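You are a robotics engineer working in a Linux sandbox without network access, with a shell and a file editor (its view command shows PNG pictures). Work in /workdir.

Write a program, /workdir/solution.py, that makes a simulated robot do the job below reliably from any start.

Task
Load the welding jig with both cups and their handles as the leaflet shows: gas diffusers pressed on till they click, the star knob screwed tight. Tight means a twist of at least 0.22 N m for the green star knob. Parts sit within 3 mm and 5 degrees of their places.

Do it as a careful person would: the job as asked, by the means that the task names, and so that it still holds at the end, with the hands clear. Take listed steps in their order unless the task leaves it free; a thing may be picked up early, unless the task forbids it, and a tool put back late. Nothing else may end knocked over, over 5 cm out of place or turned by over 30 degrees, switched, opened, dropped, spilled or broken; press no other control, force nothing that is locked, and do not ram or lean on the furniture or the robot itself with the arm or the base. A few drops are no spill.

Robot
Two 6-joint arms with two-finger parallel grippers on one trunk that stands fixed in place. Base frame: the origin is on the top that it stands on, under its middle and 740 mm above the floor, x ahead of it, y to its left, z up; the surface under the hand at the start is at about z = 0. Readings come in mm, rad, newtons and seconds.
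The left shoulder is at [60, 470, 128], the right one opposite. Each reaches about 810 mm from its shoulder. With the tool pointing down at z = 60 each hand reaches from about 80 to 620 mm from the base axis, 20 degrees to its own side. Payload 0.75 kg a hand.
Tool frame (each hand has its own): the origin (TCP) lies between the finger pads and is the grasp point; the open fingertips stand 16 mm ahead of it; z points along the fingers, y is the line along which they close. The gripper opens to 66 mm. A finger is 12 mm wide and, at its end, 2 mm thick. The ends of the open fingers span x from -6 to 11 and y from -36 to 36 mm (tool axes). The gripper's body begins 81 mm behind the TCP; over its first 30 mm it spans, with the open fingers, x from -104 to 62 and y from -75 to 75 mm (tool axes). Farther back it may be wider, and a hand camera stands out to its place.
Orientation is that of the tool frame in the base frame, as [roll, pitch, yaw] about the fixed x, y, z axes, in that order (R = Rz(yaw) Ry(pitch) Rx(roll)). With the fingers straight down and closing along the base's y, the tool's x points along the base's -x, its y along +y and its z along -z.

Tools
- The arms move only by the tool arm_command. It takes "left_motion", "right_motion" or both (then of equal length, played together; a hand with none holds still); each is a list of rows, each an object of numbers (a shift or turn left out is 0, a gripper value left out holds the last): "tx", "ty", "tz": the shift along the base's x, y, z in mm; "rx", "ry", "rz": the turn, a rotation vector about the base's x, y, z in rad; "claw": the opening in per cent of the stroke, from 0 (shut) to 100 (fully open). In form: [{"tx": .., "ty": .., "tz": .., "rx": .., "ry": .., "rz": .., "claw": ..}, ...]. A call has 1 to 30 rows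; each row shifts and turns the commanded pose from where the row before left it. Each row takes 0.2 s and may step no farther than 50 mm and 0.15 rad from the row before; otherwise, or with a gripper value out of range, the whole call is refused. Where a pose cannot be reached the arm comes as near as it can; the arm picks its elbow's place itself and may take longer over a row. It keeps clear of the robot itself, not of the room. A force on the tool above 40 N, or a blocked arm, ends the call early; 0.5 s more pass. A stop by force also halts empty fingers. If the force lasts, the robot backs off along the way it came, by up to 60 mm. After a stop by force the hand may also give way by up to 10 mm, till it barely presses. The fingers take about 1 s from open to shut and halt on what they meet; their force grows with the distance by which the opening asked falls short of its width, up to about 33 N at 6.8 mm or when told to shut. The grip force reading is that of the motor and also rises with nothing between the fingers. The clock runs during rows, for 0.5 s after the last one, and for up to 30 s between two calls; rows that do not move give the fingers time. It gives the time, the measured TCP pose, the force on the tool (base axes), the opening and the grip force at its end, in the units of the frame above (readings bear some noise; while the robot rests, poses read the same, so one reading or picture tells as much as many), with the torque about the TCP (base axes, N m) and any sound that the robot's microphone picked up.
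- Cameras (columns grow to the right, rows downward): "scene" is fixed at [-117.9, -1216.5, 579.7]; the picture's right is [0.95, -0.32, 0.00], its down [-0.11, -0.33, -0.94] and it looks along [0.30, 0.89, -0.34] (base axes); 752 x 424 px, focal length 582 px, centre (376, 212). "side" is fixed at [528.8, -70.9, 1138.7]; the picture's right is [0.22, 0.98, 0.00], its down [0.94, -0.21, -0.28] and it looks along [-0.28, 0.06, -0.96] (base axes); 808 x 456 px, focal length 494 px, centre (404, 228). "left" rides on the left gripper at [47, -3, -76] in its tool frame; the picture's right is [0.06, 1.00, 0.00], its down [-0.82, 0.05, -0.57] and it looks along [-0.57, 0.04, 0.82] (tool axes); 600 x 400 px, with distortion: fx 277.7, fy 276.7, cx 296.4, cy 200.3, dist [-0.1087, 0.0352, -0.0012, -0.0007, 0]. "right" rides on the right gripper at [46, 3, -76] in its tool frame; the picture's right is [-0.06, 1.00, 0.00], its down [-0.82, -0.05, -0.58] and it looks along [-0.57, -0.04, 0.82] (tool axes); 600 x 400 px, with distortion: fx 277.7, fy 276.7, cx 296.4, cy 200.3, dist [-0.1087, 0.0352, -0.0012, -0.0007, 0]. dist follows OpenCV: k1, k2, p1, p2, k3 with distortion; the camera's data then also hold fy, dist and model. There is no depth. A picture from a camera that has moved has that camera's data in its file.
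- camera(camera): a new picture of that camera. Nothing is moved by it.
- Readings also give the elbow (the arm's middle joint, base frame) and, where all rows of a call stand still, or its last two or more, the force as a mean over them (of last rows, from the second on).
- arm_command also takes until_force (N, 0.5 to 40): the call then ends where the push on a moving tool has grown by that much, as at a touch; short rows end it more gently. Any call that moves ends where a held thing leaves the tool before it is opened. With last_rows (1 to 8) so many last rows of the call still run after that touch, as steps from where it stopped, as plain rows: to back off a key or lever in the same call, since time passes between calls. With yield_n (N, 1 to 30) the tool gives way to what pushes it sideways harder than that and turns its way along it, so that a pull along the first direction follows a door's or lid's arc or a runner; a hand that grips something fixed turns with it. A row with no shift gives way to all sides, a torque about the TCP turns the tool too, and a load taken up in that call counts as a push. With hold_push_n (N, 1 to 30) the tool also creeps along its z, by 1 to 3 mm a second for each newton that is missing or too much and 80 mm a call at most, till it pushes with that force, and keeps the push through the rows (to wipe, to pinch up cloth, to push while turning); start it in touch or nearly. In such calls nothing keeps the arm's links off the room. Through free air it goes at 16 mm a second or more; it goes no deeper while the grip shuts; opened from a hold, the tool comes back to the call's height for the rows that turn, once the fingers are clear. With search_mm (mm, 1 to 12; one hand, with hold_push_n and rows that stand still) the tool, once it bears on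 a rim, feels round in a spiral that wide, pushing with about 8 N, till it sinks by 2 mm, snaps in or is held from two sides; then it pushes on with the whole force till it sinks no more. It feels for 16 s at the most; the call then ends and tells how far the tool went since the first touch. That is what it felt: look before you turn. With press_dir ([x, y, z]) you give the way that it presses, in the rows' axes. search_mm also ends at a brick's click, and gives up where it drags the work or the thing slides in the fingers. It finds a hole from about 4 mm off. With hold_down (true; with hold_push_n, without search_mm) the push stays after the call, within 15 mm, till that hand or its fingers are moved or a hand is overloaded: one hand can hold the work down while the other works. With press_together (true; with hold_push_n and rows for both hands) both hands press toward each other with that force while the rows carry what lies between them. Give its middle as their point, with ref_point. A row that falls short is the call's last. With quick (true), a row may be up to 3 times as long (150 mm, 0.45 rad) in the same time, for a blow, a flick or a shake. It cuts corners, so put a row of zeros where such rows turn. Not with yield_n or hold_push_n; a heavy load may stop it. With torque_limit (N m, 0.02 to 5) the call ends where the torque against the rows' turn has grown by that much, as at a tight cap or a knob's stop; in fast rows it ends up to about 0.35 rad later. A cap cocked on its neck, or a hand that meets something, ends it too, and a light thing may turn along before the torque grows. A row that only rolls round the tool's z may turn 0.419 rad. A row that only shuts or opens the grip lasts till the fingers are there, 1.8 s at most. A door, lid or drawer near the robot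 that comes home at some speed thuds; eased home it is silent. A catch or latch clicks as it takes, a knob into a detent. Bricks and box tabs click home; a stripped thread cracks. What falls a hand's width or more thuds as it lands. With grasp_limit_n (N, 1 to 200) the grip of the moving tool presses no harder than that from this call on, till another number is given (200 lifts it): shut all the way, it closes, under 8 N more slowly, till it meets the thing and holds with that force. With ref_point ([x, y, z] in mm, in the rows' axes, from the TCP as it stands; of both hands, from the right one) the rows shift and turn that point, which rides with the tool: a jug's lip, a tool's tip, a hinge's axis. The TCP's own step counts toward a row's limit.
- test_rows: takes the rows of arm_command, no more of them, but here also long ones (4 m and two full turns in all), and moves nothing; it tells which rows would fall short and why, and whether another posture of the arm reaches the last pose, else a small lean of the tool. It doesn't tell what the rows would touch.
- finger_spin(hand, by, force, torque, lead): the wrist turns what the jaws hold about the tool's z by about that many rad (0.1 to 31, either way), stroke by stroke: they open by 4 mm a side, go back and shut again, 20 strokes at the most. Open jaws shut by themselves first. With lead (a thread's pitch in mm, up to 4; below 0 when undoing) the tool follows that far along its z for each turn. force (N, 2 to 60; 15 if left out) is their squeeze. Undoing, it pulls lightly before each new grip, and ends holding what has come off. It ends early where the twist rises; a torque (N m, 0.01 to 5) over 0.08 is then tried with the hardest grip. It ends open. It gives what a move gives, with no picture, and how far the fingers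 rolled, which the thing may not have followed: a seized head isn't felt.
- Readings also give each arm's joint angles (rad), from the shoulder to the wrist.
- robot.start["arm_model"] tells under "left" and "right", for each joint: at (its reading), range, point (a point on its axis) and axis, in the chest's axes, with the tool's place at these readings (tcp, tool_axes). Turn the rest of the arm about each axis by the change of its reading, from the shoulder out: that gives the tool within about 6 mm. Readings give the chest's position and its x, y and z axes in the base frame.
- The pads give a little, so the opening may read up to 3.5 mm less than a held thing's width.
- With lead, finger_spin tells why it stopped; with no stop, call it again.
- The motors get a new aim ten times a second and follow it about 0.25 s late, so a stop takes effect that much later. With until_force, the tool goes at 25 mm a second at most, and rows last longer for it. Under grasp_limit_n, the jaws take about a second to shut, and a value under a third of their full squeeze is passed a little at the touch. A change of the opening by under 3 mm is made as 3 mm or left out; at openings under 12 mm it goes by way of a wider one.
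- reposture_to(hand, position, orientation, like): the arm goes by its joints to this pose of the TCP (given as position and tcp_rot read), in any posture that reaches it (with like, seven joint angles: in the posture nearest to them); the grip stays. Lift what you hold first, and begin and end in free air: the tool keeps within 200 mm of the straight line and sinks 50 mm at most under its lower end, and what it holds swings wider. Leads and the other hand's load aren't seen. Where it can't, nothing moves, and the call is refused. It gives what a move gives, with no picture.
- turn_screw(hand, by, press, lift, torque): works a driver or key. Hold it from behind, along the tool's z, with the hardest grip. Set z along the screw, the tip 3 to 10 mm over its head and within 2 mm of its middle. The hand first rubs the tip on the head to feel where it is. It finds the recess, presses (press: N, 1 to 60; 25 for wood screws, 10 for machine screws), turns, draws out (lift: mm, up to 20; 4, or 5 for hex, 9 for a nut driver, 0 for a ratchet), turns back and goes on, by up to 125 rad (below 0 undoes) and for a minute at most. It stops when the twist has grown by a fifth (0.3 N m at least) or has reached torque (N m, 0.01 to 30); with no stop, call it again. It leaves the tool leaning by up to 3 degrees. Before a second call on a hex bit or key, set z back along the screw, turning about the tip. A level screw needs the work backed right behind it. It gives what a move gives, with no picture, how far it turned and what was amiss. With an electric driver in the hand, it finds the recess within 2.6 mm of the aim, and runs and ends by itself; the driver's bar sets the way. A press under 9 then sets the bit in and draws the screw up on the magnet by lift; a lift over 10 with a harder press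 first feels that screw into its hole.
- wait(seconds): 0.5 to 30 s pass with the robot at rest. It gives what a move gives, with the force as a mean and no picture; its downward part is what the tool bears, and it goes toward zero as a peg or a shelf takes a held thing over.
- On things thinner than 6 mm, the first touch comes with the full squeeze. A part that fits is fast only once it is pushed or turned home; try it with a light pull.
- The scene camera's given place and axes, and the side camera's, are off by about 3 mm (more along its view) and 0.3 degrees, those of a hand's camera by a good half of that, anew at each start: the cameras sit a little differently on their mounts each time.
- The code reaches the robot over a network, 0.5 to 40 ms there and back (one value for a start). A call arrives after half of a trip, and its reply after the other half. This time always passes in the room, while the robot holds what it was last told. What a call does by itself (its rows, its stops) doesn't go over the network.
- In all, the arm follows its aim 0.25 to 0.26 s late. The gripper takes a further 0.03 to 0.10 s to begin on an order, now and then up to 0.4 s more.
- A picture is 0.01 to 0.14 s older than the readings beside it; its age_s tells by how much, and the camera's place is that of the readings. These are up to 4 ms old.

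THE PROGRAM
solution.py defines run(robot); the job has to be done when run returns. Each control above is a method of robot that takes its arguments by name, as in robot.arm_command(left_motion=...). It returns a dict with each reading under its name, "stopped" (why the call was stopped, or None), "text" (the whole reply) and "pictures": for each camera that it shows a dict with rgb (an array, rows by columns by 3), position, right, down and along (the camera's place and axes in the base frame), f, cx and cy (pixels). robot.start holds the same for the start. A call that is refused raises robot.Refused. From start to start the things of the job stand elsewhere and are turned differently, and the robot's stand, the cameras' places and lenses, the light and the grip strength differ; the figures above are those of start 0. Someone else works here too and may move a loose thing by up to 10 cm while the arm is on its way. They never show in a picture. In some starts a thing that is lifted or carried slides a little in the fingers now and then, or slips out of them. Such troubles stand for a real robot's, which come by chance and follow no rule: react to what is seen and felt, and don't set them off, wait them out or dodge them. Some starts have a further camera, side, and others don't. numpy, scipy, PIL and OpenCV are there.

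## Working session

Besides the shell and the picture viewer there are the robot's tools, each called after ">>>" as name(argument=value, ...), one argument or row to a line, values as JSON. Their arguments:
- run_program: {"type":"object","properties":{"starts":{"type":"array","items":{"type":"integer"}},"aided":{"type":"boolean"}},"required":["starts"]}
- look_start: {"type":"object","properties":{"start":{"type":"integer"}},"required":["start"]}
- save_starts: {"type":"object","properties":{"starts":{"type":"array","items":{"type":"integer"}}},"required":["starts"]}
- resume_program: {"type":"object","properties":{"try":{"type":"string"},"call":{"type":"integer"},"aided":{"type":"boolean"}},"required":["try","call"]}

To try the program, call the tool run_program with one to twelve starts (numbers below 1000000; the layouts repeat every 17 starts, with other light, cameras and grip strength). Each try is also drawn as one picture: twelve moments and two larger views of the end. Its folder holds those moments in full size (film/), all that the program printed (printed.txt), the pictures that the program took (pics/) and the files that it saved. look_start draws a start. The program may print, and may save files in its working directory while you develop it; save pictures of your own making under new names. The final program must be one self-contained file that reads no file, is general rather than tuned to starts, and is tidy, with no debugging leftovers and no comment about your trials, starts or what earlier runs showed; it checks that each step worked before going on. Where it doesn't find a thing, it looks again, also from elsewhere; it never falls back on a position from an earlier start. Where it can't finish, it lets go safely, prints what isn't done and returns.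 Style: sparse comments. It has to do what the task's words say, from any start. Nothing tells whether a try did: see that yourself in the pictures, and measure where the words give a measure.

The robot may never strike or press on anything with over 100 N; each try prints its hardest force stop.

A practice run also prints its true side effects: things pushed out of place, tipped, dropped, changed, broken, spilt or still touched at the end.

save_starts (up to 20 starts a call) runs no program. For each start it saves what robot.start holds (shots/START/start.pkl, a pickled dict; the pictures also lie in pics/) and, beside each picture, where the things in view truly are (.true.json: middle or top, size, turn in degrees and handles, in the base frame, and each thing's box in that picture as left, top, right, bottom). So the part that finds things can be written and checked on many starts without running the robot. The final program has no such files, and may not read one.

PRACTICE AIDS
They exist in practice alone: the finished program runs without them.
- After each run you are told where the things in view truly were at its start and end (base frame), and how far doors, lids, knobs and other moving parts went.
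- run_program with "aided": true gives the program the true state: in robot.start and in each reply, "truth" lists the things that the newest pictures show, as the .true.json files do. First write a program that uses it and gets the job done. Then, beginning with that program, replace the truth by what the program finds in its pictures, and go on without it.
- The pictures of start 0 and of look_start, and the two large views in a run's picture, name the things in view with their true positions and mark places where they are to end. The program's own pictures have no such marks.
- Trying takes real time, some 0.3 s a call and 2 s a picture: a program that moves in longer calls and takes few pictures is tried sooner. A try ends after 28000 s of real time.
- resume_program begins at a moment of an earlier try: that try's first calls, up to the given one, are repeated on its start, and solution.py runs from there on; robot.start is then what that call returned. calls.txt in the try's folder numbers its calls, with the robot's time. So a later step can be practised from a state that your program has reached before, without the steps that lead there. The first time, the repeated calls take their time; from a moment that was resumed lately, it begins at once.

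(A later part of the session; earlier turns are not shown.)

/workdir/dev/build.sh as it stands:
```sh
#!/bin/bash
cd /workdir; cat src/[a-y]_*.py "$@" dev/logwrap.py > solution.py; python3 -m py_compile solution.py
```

```bash
cd /workdir && cat src/f_arm.py src/g_bench.py
```

```text
class Trouble(Exception):
    """A step did not work out."""


def joint_lag(q):
    """How far each joint rests beyond its command after moving forward (row 0) or backward (row 1)."""
    upper, fore = np.sin(q[1] + 0.2), np.sin(q[1] + q[2])
    return np.array([[-2.6, 0.5 + 5 * upper, -0.5, -2.3, -4, -2.6],
                     [2.6, 22 * upper + 21 * fore, 3.5 + 12 * fore, 2.3, 4, 2.6]]) / 1000


def row(step):
    return dict(zip(("tx", "ty", "tz", "rx", "ry", "rz"), step.tolist()))


class Arm:
    """One arm, steered in the jig's frame. It learns its own errors from pictures of the jig."""

    # joint zeros, base shift and turn, camera mount shift and turn, sag of shoulder and elbow
    DOUBT = np.array([0.005, 0.03, 0.03, 0.05, 0.05, 0.05, 25, 25, 8, 0.002, 0.002, 0.06,
                      1.2, 1.2, 2, 0.003, 0.003, 0.003, 0.004, 0.004])
    STIFFNESS = np.array([43, 265, 227, 78, 37, 10.4]) * 1000
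    DRIFT_GAIN = np.array([0.3, 0.3, 0.5, 0.25, 0.25, 0.2])
    SCATTER = np.array([0.35, 0.35, 0.35, 0.0018, 0.0018, 0.0018])

    def __init__(self, robot, name):
        self.robot, self.name = robot, name
        self.side = 1 if name == "left" else -1
        start = robot.start
        self.shoulder = np.round(np.add(start["chest position"], start["arm_model"][name]["point"][1]))
        self.sounds = ""
        self.note(start)
        self.command = self.read
        self.given_mount = inv(self.read) @ View(start["pictures"][name]).pose
        self.rough_base = np.eye(4)
        self.errors = np.zeros(len(self.DOUBT))
        self.covariance = np.diag(self.DOUBT ** 2)
        self.sightings = []
        self.trim = np.eye(4)
        self.drift = np.zeros(6)
        self.load = 0.0
        self.gain, self.level = np.ones(3, np.float32), 85.0

    # ---- state

    def note(self, reply):
        self.reply = reply
        self.read = shift(*reply[self.name + "_position"])
        self.read[:3, :3] = Rotation.from_euler("xyz", reply[self.name + "_tcp_rot"]).as_matrix()
        self.q = inverse(self.shoulder, self.read)
        if self.q is None:
            self.q = np.delete(reply[self.name + "_joint angles"], 2) * [-self.side, 1, 1, -self.side, 1, -self.side]
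        self.opening = reply[self.name + "_finger_gap"]
        self.twist = -self.read[:3, 2] @ reply[self.name + "_torque"]
        self.sounds += str(reply.get("heard", ""))

    def base(self, errors=None):
        return from_twist((self.errors if errors is None else errors)[6:12]) @ self.rough_base

    def mount(self, errors=None):
        return self.given_mount @ from_twist((self.errors if errors is None else errors)[12:18])

    @staticmethod
    def joint_errors(q, errors):
        fore = np.sin(q[1] + q[2])
        return errors[:6] + [0, errors[18] * (np.sin(q[1] + 0.2) + fore), errors[19] * fore, 0, 0, 0]

    def model(self, q, errors=None):
        errors = self.errors if errors is None else errors
        return self.base(errors) @ forward(self.shoulder, q + self.joint_errors(q, errors))

    @property
    def pose(self):
        return self.model(self.q) @ self.trim

    @property
    def foot(self):
        return apply(self.base(), self.shoulder)

    def joints_for(self, T):
        q = inverse(self.shoulder, inv(self.base()) @ T @ inv(self.trim))
        return None if q is None else q - self.joint_errors(q - self.errors[:6], self.errors)

    def ease(self, T):
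        """How far (rad) the nearest joint stays from its limit at tool pose T; below 0 if out of reach."""
        q = self.joints_for(T)
        if q is None:
            return -1.0
        return min((q - [-2.9, -1.7, 0.5, -2.0, 0.25, -2.98]).min(), ([2.9, 1.19, 3.0, 2.0, 2.15, 2.98] - q).min())

    # ---- self-calibration

    def look(self):
        view = View(self.robot.camera(camera=self.name)["pictures"][self.name])
        view.rgb *= self.gain
        view.level = self.level
        view.screens = [(finger_screen(self.opening), inv(self.mount()))]
        view.pose = self.pose @ self.mount()
        return view

    def sighting_error(self, q, seen, errors):
        """q is None for a sighting of the fingers."""
        camera = self.mount(errors) if q is None else self.model(q, errors) @ self.mount(errors)
        return to_twist(inv(camera @ seen))

    def sighting_slope(self, q, seen):
        now = self.sighting_error(q, seen, self.errors)
        steps = np.diag(self.DOUBT * 1e-3)
        return now, np.array([self.sighting_error(q, seen, self.errors + s) - now for s in steps]).T / np.diag(steps)

    def scatter(self, q):
        return respread(self.model(q), self.SCATTER)

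    def jig_spread(self):
        _, J = self.sighting_slope(self.q, inv(self.model(self.q) @ self.mount()))
        S = 1.5 * self.scatter(self.q)
        return np.linalg.cholesky(J @ self.covariance @ J.T + S @ S.T + 1e-10 * np.eye(6))

    def learn(self, q, fit):
        """Takes in a fit of the jig at joint angles q, or of the fingers (q is None)."""
        S = np.diag([0.3, 0.3, 0.3, 0.002, 0.002, 0.002]) if q is None else self.scatter(q)
        weight = np.linalg.solve(np.eye(6) + fit.info @ S @ S.T, fit.info)
        self.sightings.append([q, fit.pose, weight, None])
        early = len(self.sightings) <= 12
        for _ in range(2 if early else 1):
            for sighting in self.sightings if early else self.sightings[-1:]:
                error, J = self.sighting_slope(*sighting[:2])
                sighting[3] = J.T @ sighting[2] @ np.c_[J, J @ self.errors - error]
            total = sum(sighting[3] for sighting in self.sightings)
            self.covariance = inv(total[:, :-1] + np.diag(self.DOUBT ** -2.0))
            self.errors = self.covariance @ total[:, -1]

    # ---- motion

    def call(self, tool, **arguments):
        self.note(getattr(self.robot, tool)(**arguments))
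        return self.reply

    def anchor(self):
        """Makes the commanded pose known exactly. Only in free air."""
        position = self.read[:3, 3] + 4 * UP
        angles = Rotation.from_matrix(self.read[:3, :3]).as_euler("xyz")
        self.command, self.drift = shift(z=4) @ self.read, np.zeros(6)
        self.call("reposture_to", hand=self.name, position=position.tolist(), orientation=angles.tolist(),
                  like=self.reply[self.name + "_joint angles"])

    def rows_to(self, commands):
        rows = []
        for last, command in zip([self.command, *commands], commands):
            step = gap(last, command)
            count = int(max(norm(step[:3]) / 49, norm(step[3:]) / 0.148)) + 1
            rows += [row(step / count) for _ in range(count)]
        return rows

    def play(self, commands, opening=None, **options):
        """Sends commanded poses (as the robot reads them) row by row."""
        rows = self.rows_to(commands)
        if opening is not None:
            rows[0]["claw"] = float(np.clip(100 * opening / STROKE, 0, 100))
        for first in range(0, len(rows), 30):
            reply = self.call("arm_command", **{self.name + "_motion": rows[first:first + 30]}, **options)
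            if reply["stopped"] or "out of reach" in reply["text"]:
                self.command = self.command_for(self.q, 0)
                raise Trouble(f"the {self.name} arm stopped: {reply['stopped'] or 'out of reach'}")
        self.command = commands[-1]

    def command_for(self, q, way):
        """The command that brings the joints to rest at q, each moving its way (1, -1, or 0 to stay)."""
        forth, back = joint_lag(q)
        sag = -self.load * jacobian(q, PAD)[2] / self.STIFFNESS if self.load else 0
        return moved(forward(self.shoulder, q - sag - (forth + back) / 2 - way * (forth - back) / 2), -self.drift)

    def follow(self, path, free=True, **options):
        """Moves through joint positions, leading each joint by its friction, and eases off at the end."""
        at, way, commands = self.q.copy(), np.zeros(6), []
        for q in path:
            moving = np.abs(q - at) > 0.0005
            at, way = np.where(moving, q, at), np.where(moving, np.sign(q - at), way)
            commands.append(self.command_for(q, way))
        self.play(commands + commands[-1:] * 2 + [self.command_for(path[-1], 0)], **options)
        if free:
            most = np.array([2, 2, 4, 0.006, 0.006, 0.006])
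            self.drift += np.clip(gap(forward(self.shoulder, path[-1]), self.read), -most, most) * self.DRIFT_GAIN

    def glide(self, poses, **options):
        path = [self.joints_for(T) for T in poses]
        if any(q is None for q in path):
            raise Trouble(f"the {self.name} arm cannot reach")
        self.follow(path, **options)

    def line(self, T, step=25.0, **options):
        self.glide(between(self.pose, T, step), **options)

    def grip(self, opening, **options):
        self.play([self.command], opening, **options)

    def roll(self, angle, advance=0.0, **options):
        """Turns the hand about its own axis; tells whether it got all the way."""
        count, axis = int(abs(angle) / 0.41) + 1, self.command[:3, 2]
        rows = [row(np.r_[axis * advance, axis * angle] / count)] * count
        stopped = self.call("arm_command", **{self.name + "_motion": rows}, **options)["stopped"]
        self.command = self.command_for(self.q, 0) if stopped else self.command @ shift(z=advance) @ turn(z=angle)
        return not stopped

    def allows(self, T, opening):
        """Whether the controller lets the hand come this near to the robot's own body."""
        to_foot, to_trunk = self.foot[:2] - T[:2, 3], self.base()[:2, 3] - T[:2, 3]
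        if norm(to_foot) > 205 and norm(to_trunk) > 135:
            return True
        nearer = min(to_foot, to_trunk, key=norm)
        heading, _, _, _, _, roll = self.polar(T)
        path = [self.joints_for(P) for P in (self.from_polar(heading, 300, 220, roll=roll),
                                             shift(*(2 * nearer / norm(nearer))) @ T)]
        if path[1] is None:
            return False
        way = [self.command] + [self.command_for(q, 0) for q in [(self.q + path[0]) / 2, *path]]
        rows = [dict(row(gap(A, B)), claw=100 * opening / STROKE) for A, B in zip(way, way[1:])]
        return "body" not in self.robot.test_rows(**{self.name + "_motion": rows})["text"]

    def settle(self, T, point, tolerance, tries=4):
        """Nudges until point (tool frame) is where tool pose T puts it."""
        for _ in range(tries):
            error = gap(self.pose @ shift(*point), T @ shift(*point))
            dbg('nudge', error)
            if norm(error[:2]) < tolerance and abs(error[2]) < 1.2 and norm(error[3:]) < 0.02:
                return
            self.glide([T])

    def polar(self, T):
        """Heading, radius and height about the shoulder, two leans, and the roll of the hand."""
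        x, y, _ = T[:3, 3] - self.foot
        heading = np.arctan2(y, x)
        local = turn(z=-heading) @ T
        axis = np.cross(-UP, local[:3, 2])
        lean = axis / (norm(axis) + 1e-12) * np.arccos(np.clip(-local[2, 2], -1, 1))
        roll = -yaw_of(turn(*-lean) @ local @ DOWN.T)
        q = self.joints_for(T)
        near = roll if q is None else q[5]
        return np.array([heading, np.hypot(x, y), T[2, 3], lean[0], lean[1], near + wrap(roll - near)])

    def from_polar(self, heading, radius, z, sideways=0.0, inward=0.0, roll=0.0):
        return (shift(*self.foot[:2]) @ turn(z=heading) @ shift(radius, 0, z)
                @ turn(sideways, inward) @ turn(z=-roll) @ DOWN)

    def within_reach(self, polar):
        """The pose at these polar values, with the hand leaning as far as it must for the arm to reach."""
        for lean in np.r_[np.arange(0, 0.9, 0.05), -np.arange(0.05, 0.9, 0.05)]:
            T = self.from_polar(*(polar - [0, 0, 0, 0, lean, 0]))
            if self.ease(T) > -0.03:
                return T
        return None

    def arc(self, start, end, height):
        """Poses from start up to the height, round the shoulder, and down to end."""
        a, d = self.polar(start), self.polar(end)
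        b, c = a.copy(), d.copy()
        b[2], c[2] = max(a[2], height), max(d[2], height)
        poses = []
        for first, last in (a, b), (b, c), (c, d):
            way = last - first
            length = norm([way[0] * max(first[1], last[1]), way[1], way[2]])
            count = np.ceil(max(length / 40, norm([way[0] - way[5], way[3], way[4]]) / 0.13, abs(way[0]) / 0.15))
            poses += [self.within_reach(first + way * k / count) for k in range(1, int(count) + 1)]
        return [T for T in poses[:-1] if T is not None] + [end]


def from_above(view, z, xs, ys, screens=()):
    """The picture laid onto the level plane at height z, and where that plane shows."""
    X, Y = np.meshgrid(xs, ys, indexing="ij")
    P = apply(inv(view.pose), np.stack([X, Y, np.full(X.shape, z)], -1))
    return view.sample(view.project(P)), view.shows(P.reshape(-1, 3), screens=screens).reshape(X.shape)


def balance(arm, view):
    """Sets the camera's white balance and brightness by the bench top."""
    colours = cv2.GaussianBlur(view.rgb[:130], (0, 0), 2).reshape(-1, 3)
    a, b = chroma(colours)
    brown = colours[(a + b > 0.22) & (a + b < 0.8)]
    if len(brown) > 2000:
        a, b = np.median(chroma(brown), axis=1)
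        change = np.exp([BENCH_CHROMA[0] - a, 0, b - BENCH_CHROMA[1]]).astype(np.float32)
        arm.gain, view.rgb = arm.gain * change, view.rgb * change
        arm.level = view.level = float(np.median(brown))


def best_rectangle(light, xs, ys, pattern, yaws):
    """Pose at which a pattern, given as a function of its own x and y, best matches a map of the bench."""
    X, Y = np.meshgrid(*[np.arange(-55, 56) * (xs[1] - xs[0])] * 2, indexing="ij")
    found = []
    for yaw in np.radians(yaws):
        weights = pattern(X * np.cos(yaw) + Y * np.sin(yaw), Y * np.cos(yaw) - X * np.sin(yaw))
        score = cv2.filter2D(np.float32(light), -1, np.float32(weights), borderType=cv2.BORDER_CONSTANT)
        i, j = np.unravel_index(score.argmax(), score.shape)
        found.append((score[i, j], xs[i], ys[j], yaw))
    _, x, y, yaw = max(found)
    return shift(x, y) @ turn(z=yaw)


def spot_plate(view):
    def pattern(x, y):
        return 2.0 * ((abs(x) < 65) & (abs(y) < 145)) - ((abs(x) < 95) & (abs(y) < 175))

    xs, ys = np.arange(-50, 600, 5.0), np.arange(-450, 450, 5.0)
    colours, seen = from_above(view, PLATE_TOP, xs, ys)
    return best_rectangle((likeness("plate", colours, view.level) - 0.5) * seen, xs, ys, pattern, range(-90, 90, 4))


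def spot_leaflet(views):
    def pattern(x, y):
        return 2.0 * ((abs(x - 15) < 15) & (abs(y) < 210)) - ((abs(x) < 30) & (abs(y) < 250))

    xs, ys = np.arange(70, 600, 5.0), np.arange(-550, 550, 5.0)
    paper, count = 0, 0.1
    for view in views:
        colours, seen = from_above(view, 0, xs, ys, [(JIG, inv(view.pose))])
        paper, count = paper + (likeness("paper", colours, view.level) - 0.4) * seen, count + seen
    return best_rectangle(paper / count, xs, ys, pattern, range(-30, 31))


def silhouette(view, kind, pose):
    """How much of each pixel the part's tone covers, in a patch round it; and the patch's corner."""
    outlines = [view.project(apply(inv(view.pose) @ pose, corners)) for corners in kind.patches]
    low, high = np.vstack(outlines).min(0), np.vstack(outlines).max(0)
    margin = 2 + 0.15 * (high - low).min()
    corner = np.floor(low - margin).astype(int)
    size = np.ceil(high + margin).astype(int) - corner
    fine = np.zeros(3 * np.minimum(size, 700)[::-1], np.float32)
    for outline in outlines:
        cv2.fillConvexPoly(fine, cv2.convexHull(np.round(3 * (outline - corner) + 1).astype(np.int32)), 1)
    return cv2.resize(fine, None, fx=1 / 3, fy=1 / 3, interpolation=cv2.INTER_AREA), corner


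class Finder:
    """Looks for parts in one picture by their colours and outlines."""

    def __init__(self, view, screens):
        self.view, self.screens = view, screens
        uv = np.mgrid[1.5:view.size[0]:4, 1.5:view.size[1]:4].T
        ground = apply(inv(view.pose), view.on_level(uv, 0))
        free = view.shows(ground, 0, screens) & (norm(ground, axis=1) < 750)
        self.free = cv2.resize(np.float32(free.reshape(uv.shape[:2])), tuple(view.size))
        self.colours = cv2.GaussianBlur(view.rgb, (0, 0), 0.7)

    @functools.lru_cache(16)
    def tone(self, tone):
        return np.float32(likeness(tone, self.colours, self.view.level) * self.free)

    def overlap(self, kind, pose, reach):
        """How well the part's silhouette covers its tone, at best within reach (mm) of pose; and the pose there."""
        view, middle = self.view, apply(pose, kind.middle)
        seen = apply(inv(view.pose), middle)
        if not view.shows(seen[None], 0, self.screens)[0]:
            return 0.0, pose
        mask, corner = silhouette(view, kind, pose)
        slack, rim = int(reach * view.focal[0] / seen[2]) + 1, 2 * int(1.5 + 0.11 * min(mask.shape)) + 1

        def summed(image, weights):
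            size = np.array(mask.shape[::-1]) + 2 * slack
            patch = cv2.warpAffine(image, np.c_[np.eye(2), slack - corner], tuple(size))
            return cv2.matchTemplate(patch, weights, cv2.TM_CCORR)

        tone = self.tone(kind.tone)
        both, area = summed(tone, mask), summed(self.free, mask)
        around = summed(tone, cv2.dilate(mask, cv2.getStructuringElement(cv2.MORPH_ELLIPSE, (rim, rim))))
        score = np.where(area > 0.65 * mask.sum(), both / (area + around - both + 1), 0)
        step = np.array(cv2.minMaxLoc(score)[3]) - slack
        return score.max(), shift(*(view.on_level(view.project(seen) + step, middle[2])[0] - middle)) @ pose

    def blobs(self, kind):
        """Pixels in the middle of patches that have the kind's tone and about its size."""
        mask = cv2.morphologyEx(np.uint8(self.tone(kind.tone) > 0.45), cv2.MORPH_CLOSE, np.ones((5, 5)))
        _, _, stats, centres = cv2.connectedComponentsWithStats(mask)
        depths = apply(inv(self.view.pose), self.view.on_level(centres, kind.middle[2]))[:, 2]
        for (u, v, width, height, area), centre, depth in zip(stats[1:], centres[1:], depths[1:]):
            span = max(width, height) * depth / self.view.focal[0] / max(2 * kind.radius, kind.height)
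            around = np.s_[max(v - 9, 0):v + height + 9, max(u - 9, 0):u + width + 9]
            on_bench = self.tone("bench")[around].sum() > 0.2 * self.free[around].sum()
            if 0.25 < span < 2.5 and area > 25 and (on_bench or kind.tone != "grey"):
                yield centre

    def sightings(self, kind, stands):
        """Whatever looks like the kind, resting in one of these stands."""
        for uv in self.blobs(kind):
            tried = []
            for stand in stands:
                middle = apply(stand, kind.middle)
                guess = shift(*(self.view.on_level(uv, middle[2])[0] - middle)) @ stand
                tried.append(self.overlap(kind, guess, 0.35 * kind.radius + 2))
            overlap, pose = max(tried, key=lambda pair: pair[0])
            if overlap > 0.3:
                yield self.identify(kind, pose)

    def identify(self, kind, pose):
        if kind is BLOCK and tilt_of(pose) < 0.1:
            found = [self.sharpen(kind, pose @ turn(z=k * np.pi / 4)) for k in range(8)]
            return max(found, key=lambda part: part.quality + 0.5 * self.slot_shade(part.pose))
        return self.sharpen(kind, pose)

    def sharpen(self, kind, pose):
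        spread = respread(inv(pose) @ shift(*pose[:3, 3]), [2.5, 2.5, 0.5, 1e-4, 1e-4, 0.15])
        fit = Fit(self.view, kind.shape, inv(self.view.pose) @ pose, spread, self.screens, tries=100)
        pose = self.view.pose @ fit.pose
        return Part(kind, pose, fit.support * self.overlap(kind, pose, 0)[0], norm(fit.pose[:3, 3]))

    def probe(self, points, screens=()):
        """The colours at those world points that show."""
        P = apply(inv(self.view.pose), points)
        uv = self.view.project(P[self.view.shows(P, screens=screens)]).round().astype(int)
        return self.colours[uv[:, 1], uv[:, 0]][self.free[uv[:, 1], uv[:, 0]] > 0.5]

    def slot_shade(self, pose):
        """How much darker a block's slot is than its top."""
        top = self.probe(apply(pose, [(11, y, 45) for y in (-4, 0, 4)] + [(0, 11, 45), (0, -11, 45)]))
        slot = self.probe(apply(pose, [(x, y, 43) for x in (-11, -8) for y in (-3, 3)]))
        return np.log((top.mean() + 8) / (slot.mean() + 8)) if len(top) and len(slot) else 0.0


def has_handle(finders, pose):
    """Whether the cup at this pose is a finished mug."""
    strip = [(r, y, 53) for r in (32, 37, 42, 47) for y in (-2, 2)]
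    best = 0.0
    for spin in CUP.spins:
        grey = [likeness("grey", f.probe(apply(pose @ spin, strip), [(CUP.shape, inv(f.view.pose) @ pose)]), f.view.level)
                for f in finders]
        best = max(best, np.concatenate(grey).sum() / (sum(map(len, grey)) + 2))
    return best > 0.6


def gather(finders, kind, stands):
    """Things of one kind over several pictures, the surest first."""
    seen = [part for finder in finders for part in finder.sightings(kind, stands) if part.quality > 0.3]
    things = []
    for part in sorted(seen, key=lambda part: part.distance / part.quality ** 2):
        same = [t for t in things if norm(gap(t.pose, part.pose)[:3]) < 0.04 * part.distance]
        if same:
            same[0].quality += 0.3 * (part.quality - 0.3)
        else:
            things.append(part)
    return sorted(things, key=lambda part: -part.quality)
```

```bash
cd /workdir && cat src/h_plan.py
```

```text
# ---------------------------------------------------------------- planning

HOVER = 70.0


class Room:
    """Obstacles as a cloud of points."""

    def __init__(self, things):
        self.points = np.vstack([apply(T, shape.skin(4.0 if np.ptp(shape.corners) < 300 else 10.0))
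                                 for shape, T in things])

    def clearance(self, shape, T, floor=0.0, enough=20.0):
        near = norm(self.points - T[:3, 3], axis=1) < norm(shape.corners, axis=1).max() + enough
        P = apply(inv(T), self.points[near & (self.points[:, 2] > floor)])
        least = enough
        for solid in shape.solids:
            near = P[norm(P - solid.centre, axis=1) < solid.radius + least]
            if len(near):
                least = min(least, solid.distance(near).min())
        return least

    def hand_room(self, T, opening):
        """Clearance of the hand at T and on its ways there: along its fingers, and from above."""
        hand = hand_shape(round(opening))
        heights = apply(T, hand.corners)[:, 2]
        least = heights[hand.corners[:, 2] < TIP[2] - 1].min() - 4
        for back, up in (0, 0), (25, 0), (55, 0), (0, 20), (0, 45), (HOVER, 35):
            if least > 0:
                least = min(least, self.clearance(hand, shift(z=up) @ T @ shift(z=-back), heights.min() - 0.5))
        return least


class Grasp:
    """A way to hold a part; pose is the tool's pose in the part's frame."""

    def __init__(self, hold, lean, flip):
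        point, direction, self.width = hold
        self.pose = shift(*point) @ turn(z=direction + np.pi / 2 + flip) @ turn(y=lean) @ DOWN @ shift(*-PAD)
        self.opening = min(STROKE, self.width + 14)
        self.cost = 4 * abs(lean)

    def fits(self, opening):
        return max(self.width - 4, 0.2) < opening < self.width + 2.5


@functools.lru_cache(None)
def grasps_of(kind, seating):
    flips = (0, np.pi) if kind.period else (0,)
    if kind is HANDLE and seating:
        # The handle is taken lying and seated on end, so the hand leans half of that turn; it is pinched
        # a little toward its upper leg, and best with the camera above it.
        grasps = []
        for lean, flip in itertools.product(np.radians([-50, -45, -40, -35, 35, 40, 45, 50]), flips):
            grasp = Grasp(kind.holds[0], lean, flip)
            grasp.pose = shift(y=-2.5 * np.sign(grasp.pose[1, 2])) @ grasp.pose
            grasp.cost = 3 * abs(abs(lean) - 0.7) + 1.5 * (grasp.pose[2, 0] > 0)
            grasps.append(grasp)
    else:
        grasps = [Grasp(hold, lean, flip) for hold in kind.holds[:1 if seating else None]
                  for lean in np.radians(range(-40, 41, 10)) for flip in flips]
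    return sorted(grasps, key=lambda grasp: grasp.cost)


Move = collections.namedtuple("Move", "cost arm grasp part source target seating")
NO_MOVE = Move(np.inf, *[None] * 6)


def cheapest(moves):
    return min(moves, key=lambda move: move.cost, default=NO_MOVE)


class Planner:
    """Finds how to take one part to a seat, if need be by way of a free spot on the bench."""

    def __init__(self, arms, room, part, seats):
        self.arms, self.room, self.part, self.kind = arms, room, part, part.kind
        self.seats = [shift(z=self.kind.rest) @ seat for seat in seats]

    def stance(self, arm, grasp, poses, rise=30, bound=np.inf):
        """Of the equivalent poses of the part, the one that the arm reaches best with this grasp, and its cost."""
        ranked = []
        for pose in (pose @ spin for pose in poses for spin in self.kind.spins):
            T = pose @ grasp.pose
            if T[2, 2] < -0.4 and arm.ease(T) > 0:
                ease = min(arm.ease(P) for P in (T, shift(z=rise) @ T, T @ shift(z=-HOVER)))
                if ease > 0:
                    ranked.append((3 * ramp(ease, 0.25, 0) + 0.15 * abs(arm.joints_for(T)[5]), len(ranked), pose))
        best = np.inf, None
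        for cost, _, pose in sorted(ranked):
            if cost >= bound:
                break
            clear = self.room.hand_room(pose @ grasp.pose, grasp.opening)
            cost += 5 * ramp(clear, 14, 3)
            if clear > 3 and cost < bound and arm.allows(pose @ grasp.pose, grasp.opening):
                best, bound = (cost, pose), cost
        return best

    @functools.lru_cache(None)
    def taking(self, arm, grasp):
        return self.stance(arm, grasp, [self.part.pose])

    @functools.lru_cache(None)
    def seating(self, arm, grasp):
        return self.stance(arm, grasp, self.seats, max(self.kind.touch, self.kind.detour[1]) - self.kind.rest + 15)

    def direct(self):
        best = NO_MOVE
        for grasp, arm in itertools.product(grasps_of(self.kind, True), self.arms):
            if grasp.cost < best.cost and grasp.cost + self.taking(arm, grasp)[0] < best.cost:
                (first, source), (second, target) = self.taking(arm, grasp), self.seating(arm, grasp)
                best = cheapest([best, Move(grasp.cost + first + second, arm, grasp, self.part, source, target, True)])
        return best

    def ways(self, arm, seating):
        end = self.seating if seating else self.taking
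        ways = [(grasp.cost + end(arm, grasp)[0], grasp) for grasp in grasps_of(self.kind, seating)]
        return sorted((way for way in ways if way[0] < np.inf), key=lambda way: way[0])

    def leg(self, arm, ways, pose, bound):
        """The cheapest of these ways that also works with the part at pose."""
        best = np.inf, None, None
        for cost, grasp in ways:
            if cost < bound:
                more, stance = self.stance(arm, grasp, [pose], bound=bound - cost)
                if cost + more < bound:
                    best, bound = (cost + more, grasp, stance), cost + more
        return best

    def free_spots(self, arms):
        left, right = (arm.foot[:2] for arm in self.arms)
        ahead = (left - right)[::-1] * [1, -1] / norm(left - right)
        spots = np.array([right + t * (left - right) + d * ahead for t in np.linspace(0, 1, 95) for d in range(0, 420, 8)])
        clear = cKDTree(self.room.points[:, :2]).query(spots)[0] - self.kind.radius
        reach = np.array([norm(spots - arm.foot[:2], axis=1) for arm in arms])
        cost = (ramp(reach, 380, 700).sum(0) * 4 + ramp(reach, 280, 150).sum(0) * 3 + 3 * ramp(clear, 70, 10)
                + norm(spots - self.part.pose[:2, 3], axis=1) / 1000)
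        chosen = []
        for k in np.argsort(cost):
            if len(chosen) < 8 and clear[k] > 13 and all(norm(spots[k] - spot) > 45 for spot in chosen):
                chosen.append(spots[k])
        return chosen

    def relay(self, bound=np.inf):
        """The first of two moves, after which the part lies better for one of the arms."""
        best, extra = NO_MOVE, 3.0
        for first, second in itertools.product(self.arms, repeat=2):
            takes, gives = self.ways(first, False), self.ways(second, True)
            for spot in self.free_spots({first, second}) if takes and gives else ():
                for stand in self.kind.stands[::2]:
                    if extra + takes[0][0] + gives[0][0] + 1 < bound:
                        pose = shift(*spot) @ stand
                        onward = extra + self.leg(second, gives, pose, bound - extra - takes[0][0])[0]
                        cost, grasp, target = self.leg(first, takes, pose, min(bound, 99) - onward)
                        if cost + onward < bound:
                            bound = cost + onward
                            best = Move(bound, first, grasp, self.part, self.taking(first, grasp)[1], target, False)
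        return best
```

```bash
cd /workdir && cat src/i_job.py
```

```text
# ---------------------------------------------------------------- the job

# heading, radius and height of the hand about the left shoulder
SURVEY = (0.1, 200, 290), (-0.65, 200, 290), (-1.35, 200, 290), (-1.35, 390, 280), (-0.95, 430, 270), \
         (-0.5, 400, 280), (-0.05, 390, 280)


class Job:
    def __init__(self, robot):
        self.robot = robot
        self.arms = [Arm(robot, name) for name in ("left", "right")]
        self.parts, self.scenery = [], []
        self.held = None
        self.tight = False

    # ---- surroundings

    def things(self, without=None):
        """(shape, pose) of all that is known to stand on the bench."""
        trunk = np.mean([arm.base()[:2, 3] for arm in self.arms], axis=0)
        things = [(JIG, np.eye(4)), (TRUNK, shift(*trunk)), *((ARM_FOOT, shift(*arm.foot[:2])) for arm in self.arms)]
        return things + self.scenery + [(part.kind.shape, part.pose) for part in self.parts if part is not without]

    def screens(self, view, without=None):
        return [(part.kind.shape, inv(view.pose) @ part.pose) for part in self.parts if part is not without]

    def finder(self, view, without=None):
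        return Finder(view, [(shape, inv(view.pose) @ pose) for shape, pose in self.things(without)])

    def missing(self, kind):
        return len(kind.seats) - sum(part.kind is kind for part in self.parts)

    def open_seats(self, kind):
        taken = [part.pose for part in self.parts if part.kind is kind and part.seated]
        return [seat for seat in kind.seats if all(norm(gap(seat, pose)[:2]) > 30 for pose in taken)]

    def nearest_arm(self, point):
        return min(self.arms, key=lambda arm: norm(arm.foot[:2] - point[:2]))

    # ---- moving about

    def travel(self, arm, goal, opening=None):
        """Goes to the goal over the top of everything."""
        room, start = Room(self.things(self.held)), arm.pose
        bodies = [(hand_shape(round(max(arm.opening, opening or 0))), np.eye(4))]
        bodies += [(self.held.kind.shape, self.held.in_hand)] if self.held else []
        hang = max(T[2, 3] - apply(T @ at, shape.corners)[:, 2].min() for shape, at in bodies for T in (start, goal))
        for height in np.arange(85, 330, 20) + hang:
            path = arm.arc(start, goal, height)
            crossing = [T for T in path if T[2, 3] > height - 1]
            if all(room.clearance(shape, T @ at) > 17 for T in crossing for shape, at in bodies):
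                break
        arm.glide(path, opening=opening)

    def park(self, arm):
        arm.trim = np.eye(4)
        spot = arm.from_polar(0.0, 210, 290)
        if norm(gap(arm.pose, spot)[:3]) > 30:
            self.travel(arm, spot)

    def make_way(self, arm):
        for other in self.arms:
            if other is not arm:
                self.park(other)

    # ---- looking

    def look(self, arm):
        """A picture whose pose is made exact by the jig, where that shows."""
        arm.trim = np.eye(4)
        view = arm.look()
        if self.held:
            self.held.pose = arm.pose @ self.held.in_hand
        fit = Fit(view, JIG, inv(view.pose), arm.jig_spread(), self.screens(view), tries=600)
        dbg('jig', arm.name, fit.support, fit.length, to_twist(inv(arm.pose) @ inv(fit.pose) @ inv(arm.mount())))
        if fit.support > 0.75 and fit.length > 150:
            arm.learn(arm.q, fit)
            view.pose = inv(fit.pose)
            arm.trim = inv(arm.model(arm.q)) @ view.pose @ inv(arm.mount())
        dbg('view', view.pose, arm.gain, arm.level, arm.mount(), arm.opening, arm.base())
        return view

    def calibrate(self, arm):
        view = arm.look()
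        balance(arm, view)
        arm.rough_base = inv(spot_plate(view))
        view = self.look(arm)
        view.screens = []
        fingers = Fit(view, finger_shape(arm.opening, "any"), inv(arm.mount()), [1.5, 1.5, 2, 0.002, 0.002, 0.002])
        if fingers.support > 0.6:
            arm.learn(None, fingers)
        heading, radius = arm.polar(shift(0, arm.side * 110) @ DOWN)[:2]
        for z, inward, roll in (200, 0, 0), (200, 0, 1.3), (190, 0, -1.3), (150, -0.5, 0):
            goal = arm.within_reach(np.array([heading, radius + 80 * inward, z, 0, inward, roll * arm.side]))
            arm.glide(arm.arc(arm.pose, goal, 200))
            self.look(arm)
        arm.glide(arm.arc(arm.pose, arm.from_polar(0.0, 210, 290), 200))

    def survey(self, roll=0.0):
        views = []
        for arm in self.arms:
            self.make_way(arm)
            self.park(arm)
            for heading, radius, z in SURVEY:
                goal = arm.within_reach(np.array([heading * arm.side, radius, z, 0, 0, roll * arm.side]))
                arm.glide(arm.arc(arm.pose, goal, 0), opening=STROKE)
                views.append(self.look(arm))
                dbg('survey')
        return views

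    def take_stock(self, views):
        """Adds those parts to the known ones that were missing and show in these pictures."""
        finders = [self.finder(view) for view in views]
        for kind in filter(self.missing, LEAFLET_ORDER):
            for part in gather(finders, kind, kind.stands):
                dbg('seen', kind.name, part.quality, part.pose)
                if kind is CUP and has_handle(finders, part.pose):
                    self.scenery.append((MUG, part.pose))
                elif self.missing(kind) and part.quality > 0.42:
                    self.parts.append(part)

    def search(self, point):
        """Looks for what is missing, first round the point and then all over the bench."""
        arm, views = self.nearest_arm(point), []
        self.make_way(arm)
        heading, radius = arm.polar(shift(*point[:2]) @ DOWN)[:2]
        for roll in 0, 1.5, -1.5:
            goal = arm.within_reach(np.array([heading, np.clip(radius - 30, 200, 500), 230, 0, 0, roll]))
            self.travel(arm, goal, STROKE)
            views.append(self.look(arm))
            self.take_stock(views)
            if not any(map(self.missing, LEAFLET_ORDER)):
                return
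        self.take_stock(views + self.survey())

    def refit(self, view, part, pose, spread):
        fit = Fit(view, part.kind.shape, inv(view.pose) @ pose, spread, self.screens(view, part))
        dbg('fit', part.kind.name, fit.support, fit.length, fit.pose, gap(pose, view.pose @ fit.pose), fit.score)
        return fit

    def look_in_hand(self, arm):
        part, view = self.held, self.look(arm)
        near, far = (self.refit(view, part, arm.pose @ part.in_hand, respread(inv(part.in_hand) @ shift(*PAD), spread))
                     for spread in ([1, 0.4, 1, 0.02, 0.04, 0.03], [4, 0.4, 4, 0.02, 0.16, 0.03]))
        fit = far if far.support > near.support + 0.15 else near
        if fit.support > 0.55:
            part.pose, part.in_hand = view.pose @ fit.pose, arm.mount() @ fit.pose

    # ---- taking a part and putting it down

    def pick(self, move):
        arm, part, grasp, kind = move.arm, move.part, move.grasp, move.part.kind
        self.travel(arm, move.source @ grasp.pose @ shift(z=-HOVER), grasp.opening)
        view = self.look(arm)
        finder = Finder(view, self.screens(view, part))
        guess = finder.overlap(kind, move.source, 12)[1]
        fits = [self.refit(view, part, pose, [3, 3, 1, 0.003, 0.003, 0.1 if kind.period else 1e-4])
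                for pose in (move.source, guess)]
        fit = max(fits, key=lambda fit: fit.score)
        part.pose = view.pose @ fit.pose
        dbg('hover', finder.overlap(kind, part.pose, 0)[0], finder.slot_shade(part.pose))
        if fit.support < 0.55 or kind is BLOCK and finder.slot_shade(part.pose) < 0:
            raise Trouble(f"the {kind.name} does not lie as it did")
        T = part.pose @ grasp.pose
        arm.line(shift(z=1.5) @ T, step=15)
        arm.settle(T, PAD, 1.2)
        arm.grip(0)
        dbg('grip', part.kind.name, arm.opening, gap(arm.pose, T))
        if not grasp.fits(arm.opening):
            raise Trouble(f"the {kind.name} is not between the fingers")
        part.in_hand = inv(arm.pose) @ part.pose
        part.in_hand[1, 3] -= apply(part.in_hand @ grasp.pose, PAD)[1]
        self.held = part
        arm.line(shift(z=25) @ arm.pose, step=12)
        self.look_in_hand(arm)

    def set_down(self, arm, pose):
        part = self.held
        self.travel(arm, shift(z=15) @ pose @ inv(part.in_hand))
        self.look_in_hand(arm)
        arm.line(shift(z=-1.5) @ pose @ inv(part.in_hand), step=4, free=False)
        part.pose = pose

    def let_go(self, move):
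        arm = move.arm
        arm.grip(move.grasp.opening)
        self.held = None
        if move.seating and move.part.kind is HANDLE:
            arm.line(shift(*(-18 * arm.pose[:2, 2])) @ arm.pose, step=4)
        arm.line(arm.pose @ shift(z=5 - HOVER), step=15)

    # ---- seating it

    def insert(self, move):
        arm, part, kind = move.arm, move.part, move.part.kind
        seat = shift(z=-kind.rest) @ move.target

        def tool(height):
            return shift(z=height) @ seat @ inv(part.in_hand)

        def height():
            return (arm.pose @ part.in_hand)[2, 3] - seat[2, 3]

        def sink(aim, enough):
            arm.line(tool(aim), step=4, free=False)
            for radius in 0.8, 1.5, 2.2:
                dbg('sink', aim, gap(seat, arm.pose @ part.in_hand))
                if height() < enough:
                    break
                arm.glide([shift(*xyz) @ tool(aim) for xyz in circle(radius, 0, count=8)] + [tool(aim)], free=False)
            return height() < enough

        aside = shift(*seat[:3, 0] * kind.detour[0])
        self.travel(arm, aside @ tool(max(kind.touch + 15, kind.detour[1] + 10)))
        self.look_in_hand(arm)
        arm.line(aside @ tool(kind.touch + 5), step=8)
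        arm.sounds = ""
        for _ in range(3):
            self.look_in_hand(arm)
            arm.settle(tool(kind.touch + 3), part.in_hand[:3, 3], 0.7)
            dbg('over', gap(seat, arm.pose @ part.in_hand))
            if sink(kind.touch - 5.5, kind.touch - 3):
                sink(kind.rest - 1.5, kind.rest + 2.5)
                self.look_in_hand(arm)
                dbg('down', gap(seat, arm.pose @ part.in_hand))
                if height() < kind.touch - 3:
                    break
            arm.line(shift(z=kind.touch + 6 - height()) @ arm.pose, step=4)
        else:
            raise Trouble(f"the {kind.name} does not go onto its seat")
        if kind is DIFFUSER:
            self.press(arm, tool(0), 20)
        part.pose = seat

    def press(self, arm, T, hardest):
        """Pushes down at tool pose T, ever harder, until something snaps home."""
        for push in range(8, hardest + 1, 4):
            if arm.clicked or norm(gap(T, arm.pose)[:2]) > 4:
                break
            arm.load = -push
            arm.glide([T], free=False)
            dbg('press', push, gap(T, arm.pose), arm.reply[arm.name + '_ft_force'], arm.sounds)
        arm.load = 0
        arm.follow([arm.q], free=False)

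    def press_on_top(self, move):
        arm = move.arm
        T = shift(z=DIFFUSER.height - apply(move.grasp.pose, TIP)[2]) @ move.target @ move.grasp.pose
        arm.grip(0)
        arm.line(shift(z=5) @ T, step=8)
        arm.settle(shift(z=3) @ T, TIP, 1.0)
        self.press(arm, T, 32)
        arm.line(shift(z=25) @ T, step=8)
        arm.grip(move.grasp.opening)

    def check_seat(self, arm, part):
        view, kind = self.look(arm), part.kind
        fit = self.refit(view, part, shift(z=kind.rest * (kind is KNOB)) @ part.pose, [1.5, 1.5, 3, 0.04, 0.04, 0.04])
        dbg('check', kind.name, fit.support, gap(part.pose, view.pose @ fit.pose))
        if fit.support < 0.4:
            raise Trouble(f"the {kind.name} is not in its seat")
        if kind is DIFFUSER and not arm.clicked:
            raise Trouble("the gas diffuser has not clicked")
        part.seated = True

    def tighten(self):
        knob = next(part for part in self.parts if part.kind is KNOB)
        arm = self.nearest_arm(np.zeros(2))
        self.make_way(arm)
        grips = [knob.pose @ spin @ shift(z=26) @ DOWN for spin in KNOB.spins]
        T = min((T for T in grips if arm.ease(shift(z=40) @ T) > 0), key=lambda T: arm.joints_for(T)[5])
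        stroke = (2.9 - arm.joints_for(T)[5]) // KNOB.period * KNOB.period
        advance, height = stroke / (2 * np.pi) * THREAD_PITCH, KNOB.rest
        self.travel(arm, shift(z=40) @ T, 56)
        arm.line(shift(z=height) @ T, step=10)
        for _ in range(14):
            arm.settle(shift(z=max(height, 0)) @ T, np.zeros(3), 1.0)
            start = arm.q[5]
            arm.grip(0)
            whole = arm.roll(stroke, advance, torque_limit=0.2)
            dbg('stroke', whole, arm.q[5], arm.twist, arm.opening, height)
            while (not whole or arm.twist > 0.2) and arm.twist < TIGHT and arm.q[5] < 2.85 and arm.opening > 35:
                arm.roll(0.1)
                dbg('twist', arm.q[5], arm.twist, arm.opening)
            self.tight = arm.twist >= TIGHT
            height -= advance * (arm.q[5] - start) / stroke
            arm.grip(56)
            if self.tight:
                break
            arm.roll(start - arm.q[5])
        arm.line(shift(z=45) @ arm.pose, step=10)
        self.look(arm)

    # ---- the whole of it

    def carry_out(self, move):
        arm, part = move.arm, move.part
        dbg('move', part.kind.name, arm.name, move.cost, move.seating, move.grasp.pose, move.source, move.target)
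        self.make_way(arm)
        try:
            self.pick(move)
            if move.seating:
                self.insert(move)
            else:
                self.set_down(arm, move.target)
            self.let_go(move)
            if move.seating:
                if part.kind is DIFFUSER and not arm.clicked:
                    self.press_on_top(move)
                self.check_seat(arm, part)
        except Trouble as trouble:
            print(trouble)
            dbg('trouble', str(trouble))
            self.recover(move)

    def recover(self, move):
        arm, part = move.arm, move.part
        arm.load = 0
        if self.held and move.grasp.fits(arm.opening):
            self.set_down(arm, move.source)
        self.held = None
        self.parts.remove(part)
        point = apply(arm.pose, PAD)
        arm.grip(move.grasp.opening)
        if point[2] < 100 and arm.ease(arm.pose @ shift(z=-50)) > 0:
            arm.line(arm.pose @ shift(z=-50), step=15)
        arm.anchor()
        self.search(point)

    def next_move(self, kind):
        planners = [Planner(self.arms, Room(self.things(part)), part, self.open_seats(kind))
                    for part in self.parts if part.kind is kind and not part.seated]
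        move = cheapest(planner.direct() for planner in planners)
        if move.cost > 6:
            move = cheapest([move, *(planner.relay(move.cost) for planner in planners)])
        return move

    def load(self, kind):
        for _ in range(6 * len(kind.seats)):
            move = self.next_move(kind)
            if move.cost == np.inf:
                break
            self.carry_out(move)
            if not self.open_seats(kind):
                return
        raise Trouble(f"found no way to seat the {kind.name}")

    def work(self):
        for arm in self.arms:
            arm.anchor()
            arm.glide(arm.arc(arm.pose, shift(255, arm.side * 250, 280) @ turn(z=-arm.side * np.pi / 2) @ DOWN, 0))
        for arm in self.arms:
            self.calibrate(arm)
        views = self.survey()
        self.scenery.append((LEAFLET, spot_leaflet(views)))
        self.take_stock(views)
        if any(map(self.missing, LEAFLET_ORDER)):
            self.take_stock(views + self.survey(1.5))
        for kind in LEAFLET_ORDER:
            self.load(kind)
        self.tighten()


def run(robot):
    job = Job(robot)
    try:
        job.work()
    except Trouble as trouble:
        print(trouble)
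    for arm in job.arms:
        job.park(arm)
    robot.camera(camera='scene')
```

```bash
cd /workdir && python3 - <<'E'
import re
p='src/f_arm.py'; s=open(p).read()
s=s.replace('''    @property
    def foot(self):''','''    @property
    def clicked(self):
        return "snap" in self.sounds or "click" in self.sounds

    @property
    def foot(self):''')
open(p,'w').write(s)
E
dev/build.sh; cat dev/notes.py dev/show.py dev/trace.py
```

```text
import pickle,sys,numpy as np
np.set_printoptions(precision=1,suppress=True,linewidth=220)
def tw(t): return np.r_[t[:3],np.degrees(t[3:])]
def fmt(x):
    if isinstance(x,np.ndarray):
        if x.shape==(4,4): return '@'+str(x[:3,3].round().astype(int))
        if x.shape==(6,): return str(tw(x))
        return str(x)
    if isinstance(x,float): return '%.2f'%x
    return str(x)[:300]
if __name__=='__main__':
    N=pickle.load(open('/workdir/runs/'+sys.argv[1]+'/notes.pkl','rb'))
    a,b=(int(sys.argv[2]),int(sys.argv[3])) if len(sys.argv)>3 else (0,1e9)
    tags=sys.argv[4:]
    for i,t,args,k in N:
        if a<=i<=b and (t in tags if tags else t not in('view',)): print(i,t,' '.join(fmt(x) for x in args if not(t=='fit' and getattr(x,'shape',0)==(4,4))).replace('  ',' ').replace('  ',' '))
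from lib import *
KINDS={k.name:k for k in LEAFLET_ORDER}
def runviews(run):
    run='/workdir/runs/'+run
    L=pickle.load(open(run+'/log.pkl','rb')); N=pickle.load(open(run+'/notes.pkl','rb'))
    fs=sorted((f for f in glob.glob(run+'/pics/*.png') if '/000_' not in f),key=lambda f:int(os.path.basename(f).split('_')[0]))
    idx=[i for i,c in enumerate(L) if c[0]=='camera']
    fs=fs[-len(idx):]
    files=dict(zip(idx,fs))
    def get(i):
        v=View(load(files[i])); v.notes=[(t,a) for j,t,a,k in N if j==i]; v.truth=L[i][2].get('truth'); v.name=L[i][1]['camera']
        for t,a in v.notes:
            if t=='view':
                v.pose,g,v.level,v.mount,v.opening,v.base=a; v.rgb*=g; v.screens=[(finger_screen(v.opening),inv(v.mount))]
        return v
    return idx,get,L,N
if __name__=='__main__':
    mode=sys.argv[1]; ims=[]
    for a in sys.argv[2:]:
        if 'start' in a: idx,get,L,N=runviews(a); continue
        for i in ([j for j in idx if int(a.split('-')[0])<=j<=int(a.split('-')[-1])]):
            v=get(i); fits=[a for t,a in v.notes if t=='fit']
            items=[(KINDS[fits[-1][0]].shape,fits[-1][3])] if fits and 'f' in mode else []
            if 'j' in mode: items.append(Fit(v,JIG,inv(v.pose),[1e-3]*3+[1e-5]*3))
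            if 'h' in mode and fits: items.append(Fit(v,KINDS[fits[-1][0]].shape,fits[-1][3],[1e-3]*3+[1e-5]*3))
            txt='%d '%i+('%.2f'%fits[-1][1] if fits else '')
            ims.append(overlay(v,items,crop='auto',size=390,text=txt) if 'c' in mode else overlay(v,items,z=.66 if 's' in mode else 2 if 'b' in mode else 1,text=txt))
    sheet(ims,'/workdir/pics/s.png',min(len(ims),4 if 'c' in mode or 's' in mode else 3 if len(ims)>4 else 2))
from show import *
def trace(run,a,b):
    idx,get,L,N=runviews(run); last={}
    for i,(n,kw,r) in enumerate(L):
        if 'left_position' not in r: continue
        side='left' if 'left_motion' in kw or kw.get('hand')=='left' else 'right'
        T=readpose(r,side); S=np.array([60,470*(1 if side=='left' else -1),128.]); q=inverse(S,T)
        if a<=i<=b and side in last:
            rows=kw.get(side+'_motion',[]); c=np.array([[x.get(k,0) for k in('tx','ty','tz')] for x in rows]).sum(0)
            snd=[l for l in r['text'].split('\n') if 'sound' in l.lower() or 'heard' in l.lower()]
            print(i,n[:3],side[0],len(rows),'cmd',np.round(c,1),'moved',np.round(gap(last[side][0],T)[:3],1),'dq',np.round((q-last[side][1])*1000,1),'F',r[side+'_ft_force'],'gap',r[side+'_finger_gap'],r['stopped'] or '',*snd)
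        last[side]=T,q
if __name__=='__main__':
    for k in range(2,len(sys.argv),2): trace(sys.argv[1],int(sys.argv[k]),int(sys.argv[k+1]))
```

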